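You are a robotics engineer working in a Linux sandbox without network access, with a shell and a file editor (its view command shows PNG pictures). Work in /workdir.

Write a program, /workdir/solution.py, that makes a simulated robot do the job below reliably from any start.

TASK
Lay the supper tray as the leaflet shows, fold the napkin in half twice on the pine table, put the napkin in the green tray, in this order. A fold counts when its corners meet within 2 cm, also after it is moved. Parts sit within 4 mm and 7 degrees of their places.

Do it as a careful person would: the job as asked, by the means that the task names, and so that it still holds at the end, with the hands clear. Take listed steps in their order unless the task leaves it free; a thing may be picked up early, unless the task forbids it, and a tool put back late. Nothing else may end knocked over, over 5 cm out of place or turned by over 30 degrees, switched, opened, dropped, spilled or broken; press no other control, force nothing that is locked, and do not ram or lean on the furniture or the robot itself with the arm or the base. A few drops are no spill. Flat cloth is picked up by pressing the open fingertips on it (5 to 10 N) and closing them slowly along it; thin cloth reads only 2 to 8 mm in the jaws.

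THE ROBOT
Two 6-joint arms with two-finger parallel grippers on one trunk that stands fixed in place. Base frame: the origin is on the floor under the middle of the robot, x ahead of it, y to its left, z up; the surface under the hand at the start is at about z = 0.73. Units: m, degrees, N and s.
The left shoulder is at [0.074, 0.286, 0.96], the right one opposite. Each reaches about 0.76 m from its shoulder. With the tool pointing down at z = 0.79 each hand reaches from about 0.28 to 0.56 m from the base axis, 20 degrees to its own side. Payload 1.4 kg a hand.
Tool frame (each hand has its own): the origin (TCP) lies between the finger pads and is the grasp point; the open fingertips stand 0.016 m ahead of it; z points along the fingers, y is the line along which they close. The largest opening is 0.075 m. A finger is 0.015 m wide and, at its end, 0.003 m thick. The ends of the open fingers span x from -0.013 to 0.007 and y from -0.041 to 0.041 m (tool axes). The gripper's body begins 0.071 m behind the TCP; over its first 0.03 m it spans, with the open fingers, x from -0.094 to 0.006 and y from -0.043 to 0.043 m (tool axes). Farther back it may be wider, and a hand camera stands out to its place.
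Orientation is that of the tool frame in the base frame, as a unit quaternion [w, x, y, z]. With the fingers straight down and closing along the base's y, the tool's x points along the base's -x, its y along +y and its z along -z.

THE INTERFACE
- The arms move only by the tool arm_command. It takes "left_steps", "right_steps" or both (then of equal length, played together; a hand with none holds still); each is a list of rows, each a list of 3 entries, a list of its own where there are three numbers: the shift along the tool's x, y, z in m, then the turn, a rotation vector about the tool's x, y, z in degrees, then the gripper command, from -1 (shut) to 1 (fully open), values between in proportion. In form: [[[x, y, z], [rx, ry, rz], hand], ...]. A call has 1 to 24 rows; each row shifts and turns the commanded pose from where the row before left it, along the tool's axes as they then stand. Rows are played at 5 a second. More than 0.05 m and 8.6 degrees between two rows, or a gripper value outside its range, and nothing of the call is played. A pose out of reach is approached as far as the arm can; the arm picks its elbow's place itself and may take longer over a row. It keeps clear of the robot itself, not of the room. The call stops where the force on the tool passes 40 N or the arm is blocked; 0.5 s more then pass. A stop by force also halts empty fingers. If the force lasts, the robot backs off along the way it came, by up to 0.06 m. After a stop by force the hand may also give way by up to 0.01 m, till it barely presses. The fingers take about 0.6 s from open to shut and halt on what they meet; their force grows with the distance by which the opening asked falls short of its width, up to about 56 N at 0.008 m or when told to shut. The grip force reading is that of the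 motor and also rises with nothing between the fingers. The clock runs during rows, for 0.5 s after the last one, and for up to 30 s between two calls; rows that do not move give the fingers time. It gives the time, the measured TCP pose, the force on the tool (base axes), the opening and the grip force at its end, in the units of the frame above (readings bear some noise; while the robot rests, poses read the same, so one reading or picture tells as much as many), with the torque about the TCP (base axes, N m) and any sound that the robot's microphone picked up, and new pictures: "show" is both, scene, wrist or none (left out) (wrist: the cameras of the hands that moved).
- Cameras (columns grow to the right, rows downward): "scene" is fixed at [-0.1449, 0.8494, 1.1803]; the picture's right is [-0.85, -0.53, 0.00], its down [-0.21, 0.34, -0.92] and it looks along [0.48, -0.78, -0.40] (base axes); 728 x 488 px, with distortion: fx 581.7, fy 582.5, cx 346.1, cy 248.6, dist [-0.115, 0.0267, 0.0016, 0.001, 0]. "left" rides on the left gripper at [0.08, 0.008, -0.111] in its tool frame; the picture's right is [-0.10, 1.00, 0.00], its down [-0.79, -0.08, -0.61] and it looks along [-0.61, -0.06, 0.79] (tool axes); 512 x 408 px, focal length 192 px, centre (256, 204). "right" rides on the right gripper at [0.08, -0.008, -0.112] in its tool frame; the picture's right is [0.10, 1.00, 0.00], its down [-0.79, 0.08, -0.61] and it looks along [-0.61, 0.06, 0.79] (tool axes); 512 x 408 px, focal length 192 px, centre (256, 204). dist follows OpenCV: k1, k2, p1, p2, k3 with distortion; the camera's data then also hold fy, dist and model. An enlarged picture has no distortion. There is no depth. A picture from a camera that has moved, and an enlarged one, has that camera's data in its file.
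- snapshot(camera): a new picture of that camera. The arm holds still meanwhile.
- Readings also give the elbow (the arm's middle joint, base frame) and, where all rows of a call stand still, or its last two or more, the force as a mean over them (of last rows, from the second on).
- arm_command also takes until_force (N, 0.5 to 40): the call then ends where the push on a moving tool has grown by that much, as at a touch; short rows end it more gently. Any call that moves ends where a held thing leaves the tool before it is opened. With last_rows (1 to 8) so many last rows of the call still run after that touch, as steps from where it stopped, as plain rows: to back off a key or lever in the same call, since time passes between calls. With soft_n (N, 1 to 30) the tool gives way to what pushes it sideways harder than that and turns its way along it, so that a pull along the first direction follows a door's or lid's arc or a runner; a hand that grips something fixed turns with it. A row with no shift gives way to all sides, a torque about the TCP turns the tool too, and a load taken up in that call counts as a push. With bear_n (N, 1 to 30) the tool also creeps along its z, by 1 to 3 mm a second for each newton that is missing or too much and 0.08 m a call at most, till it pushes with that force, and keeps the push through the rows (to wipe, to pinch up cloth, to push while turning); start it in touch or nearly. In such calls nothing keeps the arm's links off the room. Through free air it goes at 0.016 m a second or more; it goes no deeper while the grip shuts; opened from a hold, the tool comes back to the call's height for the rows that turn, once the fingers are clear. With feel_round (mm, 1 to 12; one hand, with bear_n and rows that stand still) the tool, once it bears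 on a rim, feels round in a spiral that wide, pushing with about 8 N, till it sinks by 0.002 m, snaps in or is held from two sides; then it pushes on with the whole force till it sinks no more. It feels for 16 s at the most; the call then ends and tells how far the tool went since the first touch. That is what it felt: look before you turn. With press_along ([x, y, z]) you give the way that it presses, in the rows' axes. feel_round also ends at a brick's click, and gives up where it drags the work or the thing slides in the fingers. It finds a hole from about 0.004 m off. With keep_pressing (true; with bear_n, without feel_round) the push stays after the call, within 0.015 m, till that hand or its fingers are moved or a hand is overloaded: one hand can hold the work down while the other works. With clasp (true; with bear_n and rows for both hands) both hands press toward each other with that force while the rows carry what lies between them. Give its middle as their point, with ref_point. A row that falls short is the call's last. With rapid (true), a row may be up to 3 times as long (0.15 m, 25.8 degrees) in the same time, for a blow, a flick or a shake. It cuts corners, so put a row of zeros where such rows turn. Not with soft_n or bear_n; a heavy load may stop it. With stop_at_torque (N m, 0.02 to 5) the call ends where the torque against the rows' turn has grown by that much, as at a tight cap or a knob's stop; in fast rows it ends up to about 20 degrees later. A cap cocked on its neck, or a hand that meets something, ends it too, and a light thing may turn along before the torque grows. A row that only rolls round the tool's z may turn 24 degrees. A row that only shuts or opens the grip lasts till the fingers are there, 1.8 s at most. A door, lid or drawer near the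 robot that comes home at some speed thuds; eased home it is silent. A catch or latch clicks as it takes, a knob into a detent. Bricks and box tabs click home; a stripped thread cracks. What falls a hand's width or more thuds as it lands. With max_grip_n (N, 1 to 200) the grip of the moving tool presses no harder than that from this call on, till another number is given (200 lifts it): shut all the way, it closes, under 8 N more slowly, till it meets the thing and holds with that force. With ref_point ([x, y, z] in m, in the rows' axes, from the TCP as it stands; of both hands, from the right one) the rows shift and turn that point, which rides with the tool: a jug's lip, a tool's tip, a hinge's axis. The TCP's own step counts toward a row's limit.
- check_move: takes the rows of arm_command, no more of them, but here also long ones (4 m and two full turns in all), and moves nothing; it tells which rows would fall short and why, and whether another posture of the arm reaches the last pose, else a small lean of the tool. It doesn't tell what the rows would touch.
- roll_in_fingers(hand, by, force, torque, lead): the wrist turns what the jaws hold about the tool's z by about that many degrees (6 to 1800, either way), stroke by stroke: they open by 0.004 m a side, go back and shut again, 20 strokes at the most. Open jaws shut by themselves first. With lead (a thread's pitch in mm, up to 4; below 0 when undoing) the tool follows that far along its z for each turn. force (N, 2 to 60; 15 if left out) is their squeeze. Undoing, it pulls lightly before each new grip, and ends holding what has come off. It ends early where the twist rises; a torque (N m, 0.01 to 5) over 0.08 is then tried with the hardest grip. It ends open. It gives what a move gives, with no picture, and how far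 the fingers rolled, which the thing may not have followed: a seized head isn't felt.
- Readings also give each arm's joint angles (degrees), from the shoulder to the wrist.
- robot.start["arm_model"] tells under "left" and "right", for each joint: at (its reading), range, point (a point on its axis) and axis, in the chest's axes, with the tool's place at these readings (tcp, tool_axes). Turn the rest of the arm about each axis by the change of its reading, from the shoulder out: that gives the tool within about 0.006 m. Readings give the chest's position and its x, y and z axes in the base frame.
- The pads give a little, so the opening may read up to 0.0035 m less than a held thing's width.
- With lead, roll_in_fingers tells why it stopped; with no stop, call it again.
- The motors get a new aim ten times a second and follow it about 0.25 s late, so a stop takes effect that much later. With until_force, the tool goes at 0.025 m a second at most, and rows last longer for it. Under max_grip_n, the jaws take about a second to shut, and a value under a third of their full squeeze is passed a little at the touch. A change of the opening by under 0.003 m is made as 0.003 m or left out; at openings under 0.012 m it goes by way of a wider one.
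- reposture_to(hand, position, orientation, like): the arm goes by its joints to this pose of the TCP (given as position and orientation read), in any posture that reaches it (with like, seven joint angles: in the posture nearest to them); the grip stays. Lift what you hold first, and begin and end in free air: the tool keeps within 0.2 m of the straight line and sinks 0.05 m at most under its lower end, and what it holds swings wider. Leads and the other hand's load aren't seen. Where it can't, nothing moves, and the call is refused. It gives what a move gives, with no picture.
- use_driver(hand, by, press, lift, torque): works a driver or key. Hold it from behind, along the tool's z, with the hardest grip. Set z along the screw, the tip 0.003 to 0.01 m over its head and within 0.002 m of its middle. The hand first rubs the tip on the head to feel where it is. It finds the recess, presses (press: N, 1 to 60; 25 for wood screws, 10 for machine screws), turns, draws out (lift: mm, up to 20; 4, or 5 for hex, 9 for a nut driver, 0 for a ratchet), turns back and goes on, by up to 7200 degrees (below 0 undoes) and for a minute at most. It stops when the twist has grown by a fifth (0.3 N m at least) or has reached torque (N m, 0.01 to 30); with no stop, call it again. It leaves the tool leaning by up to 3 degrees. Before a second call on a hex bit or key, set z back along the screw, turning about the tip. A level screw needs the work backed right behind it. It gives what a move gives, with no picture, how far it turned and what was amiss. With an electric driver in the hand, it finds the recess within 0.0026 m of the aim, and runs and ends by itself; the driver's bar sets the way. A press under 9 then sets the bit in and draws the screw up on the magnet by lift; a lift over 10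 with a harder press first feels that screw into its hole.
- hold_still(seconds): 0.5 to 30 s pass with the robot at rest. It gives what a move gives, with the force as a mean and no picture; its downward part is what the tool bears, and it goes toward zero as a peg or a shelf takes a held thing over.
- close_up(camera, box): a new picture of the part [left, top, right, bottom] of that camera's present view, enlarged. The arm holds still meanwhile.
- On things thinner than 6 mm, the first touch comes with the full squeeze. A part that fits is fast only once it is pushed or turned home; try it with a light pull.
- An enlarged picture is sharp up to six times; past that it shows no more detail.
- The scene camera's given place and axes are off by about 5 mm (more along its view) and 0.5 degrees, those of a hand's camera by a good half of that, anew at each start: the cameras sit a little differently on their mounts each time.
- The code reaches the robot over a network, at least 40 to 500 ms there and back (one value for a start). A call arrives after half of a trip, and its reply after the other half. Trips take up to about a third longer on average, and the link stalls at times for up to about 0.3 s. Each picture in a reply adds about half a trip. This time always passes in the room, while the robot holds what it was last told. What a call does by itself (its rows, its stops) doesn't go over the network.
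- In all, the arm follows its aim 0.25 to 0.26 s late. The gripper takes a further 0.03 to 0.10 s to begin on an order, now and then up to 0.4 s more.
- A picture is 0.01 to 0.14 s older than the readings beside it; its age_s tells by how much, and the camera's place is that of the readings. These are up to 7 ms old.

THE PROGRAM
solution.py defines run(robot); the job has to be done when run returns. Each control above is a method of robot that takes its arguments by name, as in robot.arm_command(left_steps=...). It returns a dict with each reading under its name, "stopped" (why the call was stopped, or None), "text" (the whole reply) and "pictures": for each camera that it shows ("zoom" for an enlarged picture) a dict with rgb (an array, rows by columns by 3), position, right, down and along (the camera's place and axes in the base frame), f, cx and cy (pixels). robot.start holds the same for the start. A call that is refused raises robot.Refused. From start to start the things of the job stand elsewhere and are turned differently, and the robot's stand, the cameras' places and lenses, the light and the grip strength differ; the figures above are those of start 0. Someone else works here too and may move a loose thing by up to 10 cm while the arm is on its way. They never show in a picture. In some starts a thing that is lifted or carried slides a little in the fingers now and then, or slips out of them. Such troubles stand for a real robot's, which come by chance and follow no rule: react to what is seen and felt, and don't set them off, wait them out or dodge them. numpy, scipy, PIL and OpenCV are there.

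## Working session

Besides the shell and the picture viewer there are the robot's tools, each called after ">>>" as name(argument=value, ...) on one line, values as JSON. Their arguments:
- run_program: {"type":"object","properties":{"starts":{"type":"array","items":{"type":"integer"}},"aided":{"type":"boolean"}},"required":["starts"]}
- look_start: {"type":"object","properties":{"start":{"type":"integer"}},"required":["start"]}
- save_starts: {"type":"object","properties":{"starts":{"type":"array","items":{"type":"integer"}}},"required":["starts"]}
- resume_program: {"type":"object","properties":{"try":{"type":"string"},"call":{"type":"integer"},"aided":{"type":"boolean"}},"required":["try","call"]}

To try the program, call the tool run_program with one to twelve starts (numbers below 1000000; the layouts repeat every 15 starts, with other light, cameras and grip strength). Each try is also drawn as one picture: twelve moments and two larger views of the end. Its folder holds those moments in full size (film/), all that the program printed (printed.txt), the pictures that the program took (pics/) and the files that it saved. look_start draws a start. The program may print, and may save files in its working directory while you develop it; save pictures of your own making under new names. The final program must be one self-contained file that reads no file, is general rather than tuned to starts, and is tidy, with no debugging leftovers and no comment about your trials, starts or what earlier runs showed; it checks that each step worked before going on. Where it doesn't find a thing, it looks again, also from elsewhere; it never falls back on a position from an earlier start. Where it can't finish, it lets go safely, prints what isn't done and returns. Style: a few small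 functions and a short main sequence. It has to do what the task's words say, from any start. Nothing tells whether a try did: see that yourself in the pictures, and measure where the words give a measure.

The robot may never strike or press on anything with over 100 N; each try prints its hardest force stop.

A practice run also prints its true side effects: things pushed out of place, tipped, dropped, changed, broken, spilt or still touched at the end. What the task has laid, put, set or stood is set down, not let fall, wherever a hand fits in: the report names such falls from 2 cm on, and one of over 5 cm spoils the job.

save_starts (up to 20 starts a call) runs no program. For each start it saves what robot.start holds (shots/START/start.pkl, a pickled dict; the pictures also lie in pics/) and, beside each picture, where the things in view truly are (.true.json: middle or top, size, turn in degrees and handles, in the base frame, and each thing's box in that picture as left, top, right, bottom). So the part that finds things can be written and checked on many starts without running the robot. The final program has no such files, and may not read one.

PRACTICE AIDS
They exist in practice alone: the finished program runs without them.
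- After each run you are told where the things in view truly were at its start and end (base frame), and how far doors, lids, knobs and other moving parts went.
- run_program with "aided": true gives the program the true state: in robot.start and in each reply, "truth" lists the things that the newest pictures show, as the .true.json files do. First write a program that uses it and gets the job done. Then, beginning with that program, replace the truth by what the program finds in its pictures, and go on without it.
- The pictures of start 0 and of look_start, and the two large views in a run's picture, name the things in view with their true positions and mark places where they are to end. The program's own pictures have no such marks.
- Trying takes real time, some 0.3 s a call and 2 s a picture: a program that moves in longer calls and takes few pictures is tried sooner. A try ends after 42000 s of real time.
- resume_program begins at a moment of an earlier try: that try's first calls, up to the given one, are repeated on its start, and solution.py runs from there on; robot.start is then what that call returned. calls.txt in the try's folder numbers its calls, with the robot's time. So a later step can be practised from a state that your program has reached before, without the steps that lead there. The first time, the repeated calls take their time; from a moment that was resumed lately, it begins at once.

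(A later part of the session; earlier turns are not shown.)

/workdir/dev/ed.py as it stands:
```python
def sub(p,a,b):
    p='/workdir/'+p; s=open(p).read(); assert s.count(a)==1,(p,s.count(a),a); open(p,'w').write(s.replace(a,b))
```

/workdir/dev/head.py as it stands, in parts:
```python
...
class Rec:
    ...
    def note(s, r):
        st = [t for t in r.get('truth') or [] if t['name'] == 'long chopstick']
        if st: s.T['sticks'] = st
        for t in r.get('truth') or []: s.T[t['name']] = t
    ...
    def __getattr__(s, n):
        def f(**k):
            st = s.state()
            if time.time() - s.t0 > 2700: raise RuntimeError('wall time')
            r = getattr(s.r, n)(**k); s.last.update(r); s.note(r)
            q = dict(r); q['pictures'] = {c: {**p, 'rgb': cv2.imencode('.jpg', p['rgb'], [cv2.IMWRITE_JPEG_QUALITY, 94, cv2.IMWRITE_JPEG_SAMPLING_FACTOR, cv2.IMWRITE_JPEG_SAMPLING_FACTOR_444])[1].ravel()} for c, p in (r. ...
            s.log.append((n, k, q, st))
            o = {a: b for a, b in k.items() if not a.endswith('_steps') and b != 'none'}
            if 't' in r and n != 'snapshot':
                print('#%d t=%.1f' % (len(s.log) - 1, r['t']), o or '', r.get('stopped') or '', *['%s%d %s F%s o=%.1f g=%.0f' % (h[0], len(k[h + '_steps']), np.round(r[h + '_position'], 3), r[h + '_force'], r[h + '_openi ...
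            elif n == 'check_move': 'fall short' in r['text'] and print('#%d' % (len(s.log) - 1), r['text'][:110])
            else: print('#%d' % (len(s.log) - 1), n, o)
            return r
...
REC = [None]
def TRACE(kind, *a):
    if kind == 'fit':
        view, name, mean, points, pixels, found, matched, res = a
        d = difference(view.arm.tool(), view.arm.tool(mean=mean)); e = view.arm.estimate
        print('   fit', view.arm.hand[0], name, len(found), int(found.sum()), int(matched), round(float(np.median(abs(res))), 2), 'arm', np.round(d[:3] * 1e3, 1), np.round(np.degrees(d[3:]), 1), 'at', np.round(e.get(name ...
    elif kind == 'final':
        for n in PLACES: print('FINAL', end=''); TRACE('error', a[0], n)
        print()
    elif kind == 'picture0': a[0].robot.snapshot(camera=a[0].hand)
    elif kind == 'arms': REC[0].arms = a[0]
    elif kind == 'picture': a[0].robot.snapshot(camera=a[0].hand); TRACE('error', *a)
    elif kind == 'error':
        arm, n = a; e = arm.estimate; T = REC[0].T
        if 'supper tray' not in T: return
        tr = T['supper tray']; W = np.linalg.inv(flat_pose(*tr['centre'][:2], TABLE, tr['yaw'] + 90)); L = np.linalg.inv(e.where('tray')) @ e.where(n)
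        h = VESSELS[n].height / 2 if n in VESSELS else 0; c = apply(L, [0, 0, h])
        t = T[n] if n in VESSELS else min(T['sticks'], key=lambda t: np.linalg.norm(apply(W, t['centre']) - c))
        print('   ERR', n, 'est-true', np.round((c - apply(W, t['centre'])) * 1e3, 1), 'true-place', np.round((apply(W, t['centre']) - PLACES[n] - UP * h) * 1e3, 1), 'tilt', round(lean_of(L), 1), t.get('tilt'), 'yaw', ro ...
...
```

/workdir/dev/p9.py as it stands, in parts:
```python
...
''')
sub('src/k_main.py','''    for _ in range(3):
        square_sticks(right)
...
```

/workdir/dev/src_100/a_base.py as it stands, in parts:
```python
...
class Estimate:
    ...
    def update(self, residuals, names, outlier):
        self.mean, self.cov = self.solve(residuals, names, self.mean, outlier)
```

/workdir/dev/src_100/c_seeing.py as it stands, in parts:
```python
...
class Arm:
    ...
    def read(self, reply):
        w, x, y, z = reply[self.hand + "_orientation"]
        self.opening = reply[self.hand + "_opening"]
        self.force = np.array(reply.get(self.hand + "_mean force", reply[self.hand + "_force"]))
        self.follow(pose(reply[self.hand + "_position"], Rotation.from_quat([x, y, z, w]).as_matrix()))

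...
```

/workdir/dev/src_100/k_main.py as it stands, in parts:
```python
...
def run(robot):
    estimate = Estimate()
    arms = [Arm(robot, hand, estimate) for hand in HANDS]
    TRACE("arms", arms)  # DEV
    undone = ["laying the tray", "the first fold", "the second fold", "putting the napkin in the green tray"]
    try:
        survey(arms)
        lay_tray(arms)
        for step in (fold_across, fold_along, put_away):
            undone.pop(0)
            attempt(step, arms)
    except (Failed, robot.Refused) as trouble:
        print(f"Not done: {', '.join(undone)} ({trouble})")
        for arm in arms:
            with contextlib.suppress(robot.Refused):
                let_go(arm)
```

```bash
cd /workdir && ls -la runs/076_start280/ runs/035_start176 | head -30; grep -n "napkin\|HELD" runs/076_start280/out.txt | cut -c1-200 | tail -22; cat dev/nap.py; df -h /workdir | tail -1; nproc
```

```text
runs/035_start176:
total 1436
drwxr-xr-x   2 agent agent    4096 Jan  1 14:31 .
drwxr-xr-x 422 agent agent   20480 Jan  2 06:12 ..
-rw-r--r--   1 agent agent    6369 Jan  1  1970 calls.txt
-rw-r--r--   1 agent agent 1297144 Jan  1  1970 film.png
-rw-r--r--   1 agent agent   42093 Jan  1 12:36 out.txt
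-rw-r--r--   1 agent agent       0 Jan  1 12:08 printed.txt
-rw-r--r--   1 agent agent   90956 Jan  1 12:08 solution.py

runs/076_start280/:
total 38024
drwxr-xr-x   4 agent agent     4096 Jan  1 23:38 .
drwxr-xr-x 422 agent agent    20480 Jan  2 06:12 ..
-rw-r--r--   1 agent agent     7082 Jan  1  1970 calls.txt
drwxr-xr-x   2 agent agent     4096 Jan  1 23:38 film
-rw-r--r--   1 agent agent  1334349 Jan  1  1970 film.png
-rw-r--r--   1 agent agent 37398298 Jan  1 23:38 log.pkl
-rw-r--r--   1 agent agent    46879 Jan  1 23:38 out.txt
drwxr-xr-x   2 agent agent    12288 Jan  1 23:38 pics
-rw-r--r--   1 agent agent        0 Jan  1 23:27 printed.txt
-rw-r--r--   1 agent agent    97814 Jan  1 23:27 solution.py
257:  napkin seen [[0.719, -0.253, 0.731], [0.728, 0.069, 0.731], [0.408, 0.086, 0.731], [0.399, -0.237, 0.731]] 0.733 1.0
447:  napkin seen [[0.719, -0.253, 0.731], [0.728, 0.069, 0.731], [0.408, 0.086, 0.731], [0.399, -0.237, 0.731]] 0.733 1.0
466:  napkin gathered [[0.701, -0.253, 0.731], [0.711, 0.07, 0.731], [0.423, 0.085, 0.731], [0.415, -0.238, 0.731]] 0.746 0.94
472:   HELD [1.7, 1.7] [12.0, 12.8]
473:  napkin pinched [[0.692, -0.253, 0.731], [0.705, 0.069, 0.731], [0.421, 0.085, 0.731], [0.413, -0.238, 0.731]] 0.746 0.91
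504:  napkin seen [[0.661, -0.299, 0.731], [0.594, 0.017, 0.732], [0.594, 0.024, 0.731], [0.663, -0.292, 0.731]] 0.746 0.54
505:  napkin FOLD1 [[0.661, -0.299, 0.731], [0.594, 0.017, 0.732], [0.594, 0.024, 0.731], [0.663, -0.292, 0.731]] 0.746 0.54
551:  napkin pressed [[0.66, -0.299, 0.731], [0.593, 0.017, 0.732], [0.592, 0.024, 0.731], [0.662, -0.291, 0.731]] 0.744 0.54
566:   HELD [2.7] [5.7]
569:  napkin scooped [[0.659, -0.287, 0.731], [0.575, -0.035, 0.773], [0.575, 0.028, 0.731], [0.66, -0.282, 0.731]] 0.773 0.5
580:  napkin down [[0.66, -0.29, 0.731], [0.606, -0.276, 0.733], [0.619, -0.209, 0.736], [0.66, -0.282, 0.731]] 0.78 0.26
590:  napkin wings [[0.66, -0.29, 0.731], [0.625, -0.287, 0.733], [0.654, -0.274, 0.758], [0.66, -0.282, 0.731]] 0.758 0.27
598:  napkin seen [[0.66, -0.29, 0.731], [0.625, -0.287, 0.733], [0.654, -0.274, 0.758], [0.66, -0.282, 0.731]] 0.758 0.27
599:  napkin FOLD2 [[0.66, -0.29, 0.731], [0.625, -0.287, 0.733], [0.654, -0.274, 0.758], [0.66, -0.282, 0.731]] 0.758 0.27
635:  napkin creased [[0.66, -0.289, 0.731], [0.631, -0.287, 0.733], [0.652, -0.27, 0.759], [0.66, -0.281, 0.731]] 0.759 0.28
646:  napkin drawn [[0.651, -0.235, 0.731], [0.627, -0.233, 0.733], [0.641, -0.215, 0.759], [0.651, -0.227, 0.731]] 0.759 0.27
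662:   HELD 1.6
663:  napkin held [[0.651, -0.239, 0.731], [0.626, -0.237, 0.733], [0.644, -0.219, 0.755], [0.651, -0.231, 0.731]] 0.756 0.27
677:   HELD 2.4
678:  napkin held [[0.651, -0.238, 0.731], [0.627, -0.236, 0.733], [0.643, -0.218, 0.755], [0.651, -0.23, 0.731]] 0.763 0.26
691:  napkin carried [[0.482, 0.13, 0.736], [0.478, 0.132, 0.737], [0.482, 0.144, 0.739], [0.483, 0.137, 0.736]] 0.78 0.24
704:  napkin TRAY [[0.482, 0.129, 0.736], [0.478, 0.132, 0.737], [0.482, 0.144, 0.739], [0.483, 0.137, 0.736]] 0.757 0.27
import sys,re,glob,ast,numpy as np
run=sys.argv[1]; only=sys.argv[2:]
for d in sorted(glob.glob(f'/workdir/runs/{run}_start*'),key=lambda s:int(s.split('start')[-1])):
    s=d.split('start')[-1]
    if only and s not in only: continue
    print('==',s,'layout',int(s)%15); call=0
    for l in open(d+'/out.txt'):
        m=re.match(r'#(\d+)',l)
        if m: call=int(m[1])
        m=re.match(r'  napkin (\w+) (\[\[.*\]\]) (\S+) (\S+)',l)
        if m and m[1]!='seen':
            c=np.array(ast.literal_eval(m[2]))*1e3
            if m[1] in('gathered','pinched'): print('  #%d %-8s sides'%(call,m[1]),np.linalg.norm(c[1]-c[2]).round(),np.linalg.norm(c[0]-c[3]).round(),'top',m[3])
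            elif m[1] in('FOLD1','scooped'): print('  #%d %-8s'%(call,m[1]),'c2-c1',(c[2]-c[1]).round().astype(int),'c3-c0',(c[3]-c[0]).round().astype(int),'top',m[3])
            else: print('  #%d %-8s'%(call,m[1]),'c0',c[0].round().astype(int),*['c%d%s'%(i,(c[i]-c[0]).round().astype(int)) for i in(1,2,3)],'max',int(max(np.linalg.norm(a-b) for a in c for b in c)),'top',m[3])
        elif re.search(r'HELD|Trying|Failed:|Not done|Error|NOTE (end|edge|right|inside|swept|variant)',l): print('     ',l.strip()[:120])
/dev/vda        252G   16G   66G  20% /
2
```

```bash
cd /workdir/dev && cat > t148.py <<'EOF'
"""c1, c2 at the scoop and at the end of fold 2"""
import sys,glob,re,numpy as np
A=np.array
for d in sorted(sum((glob.glob('/workdir/runs/%s_*'%r) for r in sys.argv[1:]),[])):
    try: L=open(d+'/out.txt').read().splitlines()
    except OSError: continue
    def get(tag): return [(A(eval(l[l.index('[['):l.index(']]')+2]))*1e3, float(l[l.index(']]')+2:].split()[0])*1e3-730) for l in L if 'napkin '+tag in l]
    p,s,dn,f=get('pressed'),get('scooped'),get('down'),get('creased')
    if not(p and s and f): continue
    i=[k for k,l in enumerate(L) if 'napkin scooped' in l][-1]; held=[l for l in L[:i] if 'HELD' in l][-1].strip()
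    P,S,F=p[0][0],s[-1][0],f[0][0]
    print(d.split('/')[-1].replace('start',''),int(d[-3:])%15,len(s),held,'c1',(S[1]-P[1]).round().astype(int),'c2',(S[2]-P[2]).round().astype(int),'top',round(s[-1][1]),'c1-c2',(P[1]-P[2]).round().astype(int)[:2],'end',(F[1]-F[0]).round().astype(int)[:2],(F[2]-F[0]).round().astype(int)[:2])
EOF
python3 t148.py 058 076 079 089 098 100
```

```text
058_230 5 1 HELD [2.6] [5.0] c1 [-18  11  -1] c2 [-17   6   0] top 20 c1-c2 [ 4 -7] end [-26  60] [-31  72]
058_231 6 1 HELD [2.1] [6.1] c1 [-6  6 13] c2 [-17  -3   0] top 24 c1-c2 [ 17 -17] end [-6 10] [-25   3]
058_234 9 2 HELD [2.4] [14.2] c1 [-24  12   9] c2 [-26   5   5] top 33 c1-c2 [ 9 -4] end [-7 -2] [-14  15]
058_235 10 1 HELD [2.7] [6.5] c1 [-19   8  -1] c2 [-19   4  -1] top 22 c1-c2 [ 4 -7] end [2 3] [-1 14]
058_237 12 2 HELD [3.0] [8.4] c1 [-21  12   1] c2 [-23  10   0] top 24 c1-c2 [ 2 -5] end [ 2 -1] [0 9]
058_242 2 1 HELD [2.2] [9.5] c1 [-16   8   1] c2 [-13   5   0] top 26 c1-c2 [ 2 -6] end [ 3 -6] [2 5]
058_244 4 2 HELD [2.0] [7.9] c1 [-13   0  32] c2 [-12  13   3] top 34 c1-c2 [8 1] end [-70  52] [-63  79]
058_245 5 1 HELD [3.2] [5.7] c1 [-27   7   0] c2 [-19   3   0] top 23 c1-c2 [ 3 -7] end [1 1] [ 2 17]
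058_250 10 2 HELD [2.3] [7.4] c1 [-7  9 25] c2 [-20  -8   5] top 29 c1-c2 [ 32 -13] end [-9 -1] [-38   0]
058_257 2 1 HELD [2.4] [8.1] c1 [-15   8  -1] c2 [-15   6   0] top 23 c1-c2 [ 3 -2] end [-4 -5] [-8  4]
076_260 5 1 HELD [2.8] [5.7] c1 [-18  13   0] c2 [-15   7   0] top 24 c1-c2 [ 2 -8] end [-4  1] [-3  5]
076_261 6 1 HELD [2.6] [6.4] c1 [-19   6  22] c2 [-23   6   0] top 36 c1-c2 [ 3 -7] end [-6 -4] [-10   7]
076_264 9 1 HELD [2.7] [8.4] c1 [-20   7   0] c2 [-17   6   0] top 28 c1-c2 [ 4 -4] end [9 6] [ 7 22]
076_265 10 2 HELD [2.4] [6.6] c1 [-33   5  -1] c2 [-24   6   0] top 26 c1-c2 [-2 -6] end [ 2 -1] [ 5 22]
076_272 2 1 HELD [3.2] [6.5] c1 [-18  10  -1] c2 [-18   6   0] top 24 c1-c2 [ 6 -3] end [-6 -6] [-13   8]
076_275 5 1 HELD [2.8] [6.0] c1 [-17  12  -1] c2 [-21   8  -1] top 21 c1-c2 [ 4 -5] end [7 5] [ 2 16]
076_276 6 1 HELD [2.8] [7.3] c1 [-15  10   0] c2 [-18   5   0] top 22 c1-c2 [ 4 -7] end [4 0] [-1  9]
076_279 9 2 HELD [2.9] [13.6] c1 [-24  14   0] c2 [-21  11  -1] top 31 c1-c2 [ 4 -7] end [-2 -1] [-5  8]
076_280 10 1 HELD [2.7] [5.7] c1 [-18 -52  41] c2 [-17   4   0] top 43 c1-c2 [ 1 -7] end [-29   2] [-8 19]
076_287 2 1 HELD [2.7] [7.2] c1 [-23   9   0] c2 [-19   6   0] top 28 c1-c2 [ 4 -4] end [-7 -5] [-12   3]
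079_291 6 1 HELD [2.6] [7.0] c1 [-15   5   0] c2 [-15   4   0] top 22 c1-c2 [ 5 -3] end [3 0] [ 2 10]
079_292 7 1 HELD [2.7] [9.4] c1 [-21  12   0] c2 [-18   6  -1] top 29 c1-c2 [ 4 -5] end [2 2] [-5 15]
079_294 9 1 HELD [3.0] [5.2] c1 [-16   9  -1] c2 [-20   7  -1] top 23 c1-c2 [ 6 -4] end [-2 -1] [-7  6]
079_295 10 1 HELD [2.5] [6.6] c1 [-22   2   0] c2 [-19   1   0] top 35 c1-c2 [ 7 -5] end [-4  0] [-11  13]
079_296 11 1 HELD [2.6] [4.5] c1 [-15   6  -1] c2 [-19   3  -1] top 21 c1-c2 [ 4 -5] end [-5 -1] [-10   7]
079_299 14 1 HELD [2.7] [7.6] c1 [-27  11   2] c2 [-22   5   0] top 28 c1-c2 [ 4 -7] end [ 7 -3] [5 1]
079_304 4 3 HELD [2.1] [7.8] c1 [-10  14  17] c2 [-19  16  -5] top 30 c1-c2 [ 2 -6] end [0 0] [-2  5]
079_309 9 1 HELD [2.5] [9.2] c1 [-18  13   0] c2 [-9  4  0] top 23 c1-c2 [31  7] end [-3 -2] [-13  14]
079_319 4 1 HELD [2.4] [7.6] c1 [-16  10   8] c2 [-17  10  -4] top 30 c1-c2 [9 1] end [-2  2] [-16  14]
079_334 4 1 HELD [2.5] [8.4] c1 [-17  10  -1] c2 [-8  6 -1] top 22 c1-c2 [8 1] end [-4 -4] [-10  13]
089_335 5 1 HELD [2.5] [8.3] c1 [-17  13  -1] c2 [-16   9   0] top 22 c1-c2 [ 4 -5] end [-5 -3] [-8  7]
089_336 6 5 HELD [2.1] [8.7] c1 [-26  21   3] c2 [-25  19   0] top 28 c1-c2 [ 2 -7] end [ 10 -25] [  2 -23]
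089_337 7 1 HELD [2.2] [14.1] c1 [-19  10   0] c2 [-14   6   0] top 26 c1-c2 [ 4 -5] end [-4 -3] [-7 13]
089_338 8 3 HELD [2.9] [7.0] c1 [-33  22  -2] c2 [-24  14  -1] top 29 c1-c2 [ 3 -8] end [-4 -3] [-2 15]
089_339 9 1 HELD [3.0] [5.2] c1 [-18  14  -1] c2 [-22   8  -1] top 18 c1-c2 [ 4 -7] end [-8 -5] [-11   5]
089_340 10 1 HELD [2.5] [5.9] c1 [-18  10  -2] c2 [-23   4  -1] top 20 c1-c2 [ 5 -6] end [-6 -4] [-14   3]
089_341 11 1 HELD [2.3] [7.7] c1 [-15   8  -1] c2 [-13   6  -1] top 23 c1-c2 [ 3 -5] end [-3 -2] [-4  9]
089_342 12 1 HELD [2.5] [7.7] c1 [-12  -2  30] c2 [-18   8  -1] top 32 c1-c2 [ 2 -8] end [-8  0] [-7  9]
089_343 13 1 HELD [2.4] [7.0] c1 [-27  11   1] c2 [-18   7  -1] top 29 c1-c2 [ 3 -6] end [-5 -3] [-4  9]
089_344 14 2 HELD [2.3] [9.4] c1 [-18   3  22] c2 [-24   9  -1] top 37 c1-c2 [ 2 -5] end [-2  3] [-6 12]
089_345 0 1 HELD [2.4] [8.3] c1 [-17 -25  44] c2 [-23   3   0] top 46 c1-c2 [-1 -6] end [-9 -4] [-5 13]
089_346 1 1 HELD [2.7] [6.8] c1 [-15  10  -1] c2 [-21   5  -1] top 22 c1-c2 [ 4 -7] end [-4 -2] [-9 12]
098_347 2 2 HELD [2.9] [7.1] c1 [-28   8   0] c2 [-28  -4  -1] top 30 c1-c2 [ 9 -6] end [-8 -9] [-19   1]
098_348 3 1 HELD [2.1] [7.2] c1 [-22  13   3] c2 [-26   7   0] top 28 c1-c2 [ 12 -13] end [-2  4] [-13  11]
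098_350 5 1 HELD [2.4] [8.1] c1 [-16  12  -2] c2 [-19   4  -1] top 22 c1-c2 [ 5 -7] end [-5 -4] [-11   5]
098_351 6 1 HELD [2.6] [7.9] c1 [-18   8   2] c2 [-15   4   0] top 22 c1-c2 [ 3 -6] end [-3 -4] [-5  2]
098_353 8 1 HELD [2.6] [7.9] c1 [-17  10  -1] c2 [-17   6  -1] top 24 c1-c2 [ 1 -6] end [-7 -3] [-7 10]
098_355 10 1 HELD [2.6] [4.2] c1 [-18   5  -1] c2 [-17   3  -1] top 30 c1-c2 [ 5 -5] end [-2 -2] [-6  8]
098_357 12 1 HELD [2.6] [7.4] c1 [-14   9  -1] c2 [-20   5   0] top 21 c1-c2 [ 4 -6] end [1 0] [-4 11]
098_362 2 1 HELD [2.6] [5.5] c1 [-17  12  -2] c2 [-24   3  -1] top 20 c1-c2 [ 8 -9] end [6 0] [-3  6]
098_363 3 1 HELD [2.6] [6.1] c1 [-22  10  -1] c2 [-18   5   0] top 26 c1-c2 [ 4 -7] end [-7 -4] [-6 10]
098_364 4 1 HELD [2.6] [8.0] c1 [-15  11  -1] c2 [-10   7   0] top 22 c1-c2 [ 5 -2] end [-4 -3] [-8 13]
098_379 4 1 HELD [2.5] [10.6] c1 [-14   1  20] c2 [-16   8   2] top 28 c1-c2 [11 -6] end [ -9 -10] [-13  -1]
100_395 5 1 HELD [2.4] [7.6] c1 [-16  -2  30] c2 [-16   4   0] top 33 c1-c2 [ 4 -7] end [-4 -1] [-4 10]
100_396 6 1 HELD [2.6] [8.8] c1 [-17  11   1] c2 [-17   6   0] top 23 c1-c2 [ 1 -6] end [ 2 -1] [ 2 12]
100_397 7 2 HELD [2.2] [9.7] c1 [-39  15   2] c2 [-23  15  -1] top 34 c1-c2 [ 2 -4] end [ -1 -25] [ 0 -3]
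100_398 8 1 HELD [2.4] [6.8] c1 [-19   9   0] c2 [-17   5  -1] top 23 c1-c2 [ 2 -5] end [-13  -7] [-12   5]
100_399 9 1 HELD [2.6] [6.4] c1 [-18  10  -1] c2 [-18   7  -1] top 20 c1-c2 [ 2 -5] end [2 0] [0 9]
100_400 10 1 HELD [2.2] [12.5] c1 [-21   9   0] c2 [-20   6  -1] top 28 c1-c2 [ 1 -7] end [  6 -26] [ 4 -9]
100_401 11 1 HELD [2.6] [7.6] c1 [-15   8   0] c2 [-15   6  -1] top 25 c1-c2 [ 1 -5] end [-1 -1] [ 0 12]
100_402 12 1 HELD [2.2] [7.3] c1 [-17   6   0] c2 [-15   5   0] top 31 c1-c2 [ 0 -6] end [5 5] [ 5 18]
100_403 13 1 HELD [2.6] [6.5] c1 [-20   9  -2] c2 [-25   4  -1] top 23 c1-c2 [ 2 -7] end [-5 -3] [-9  8]
100_404 14 1 HELD [2.5] [8.2] c1 [-25   5   0] c2 [-25   3   0] top 29 c1-c2 [ 4 -6] end [1 2] [-4 13]
100_405 0 1 HELD [2.2] [8.6] c1 [-16   6  24] c2 [-16   9   0] top 32 c1-c2 [-1 -6] end [3 4] [ 3 12]
100_406 1 1 HELD [2.4] [9.1] c1 [-19  10  -2] c2 [-16   5  -1] top 24 c1-c2 [ 6 -8] end [-3 -2] [-4  9]
```

```bash
cd /workdir/dev && python3 - <<'EOF'
from ed import sub
sub('src/k_main.py','''        print(f"Not done: {', '.join(undone)} ({trouble})")
''','''        print(f"Not done: {', '.join(undone)} ({trouble})")
        TRACE("why")  # DEV
''')
sub('dev/head.py',"    elif kind == 'arms': REC","    elif kind == 'why': traceback.print_exc(file=sys.stdout)\n    elif kind == 'arms': REC")
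sub('dev/head.py',"            r = getattr(s.r, n)(**k); s.last.update(r); s.note(r)\n","""            try: r = getattr(s.r, n)(**k)
            except s.Refused: print('REFUSED', n, k); s.log.append((n, k, {'pictures': {}}, st)); raise
            s.last.update(r); s.note(r)
""")
EOF
cd /workdir && python3 dev/build.py
```

```text
2040 lines
```

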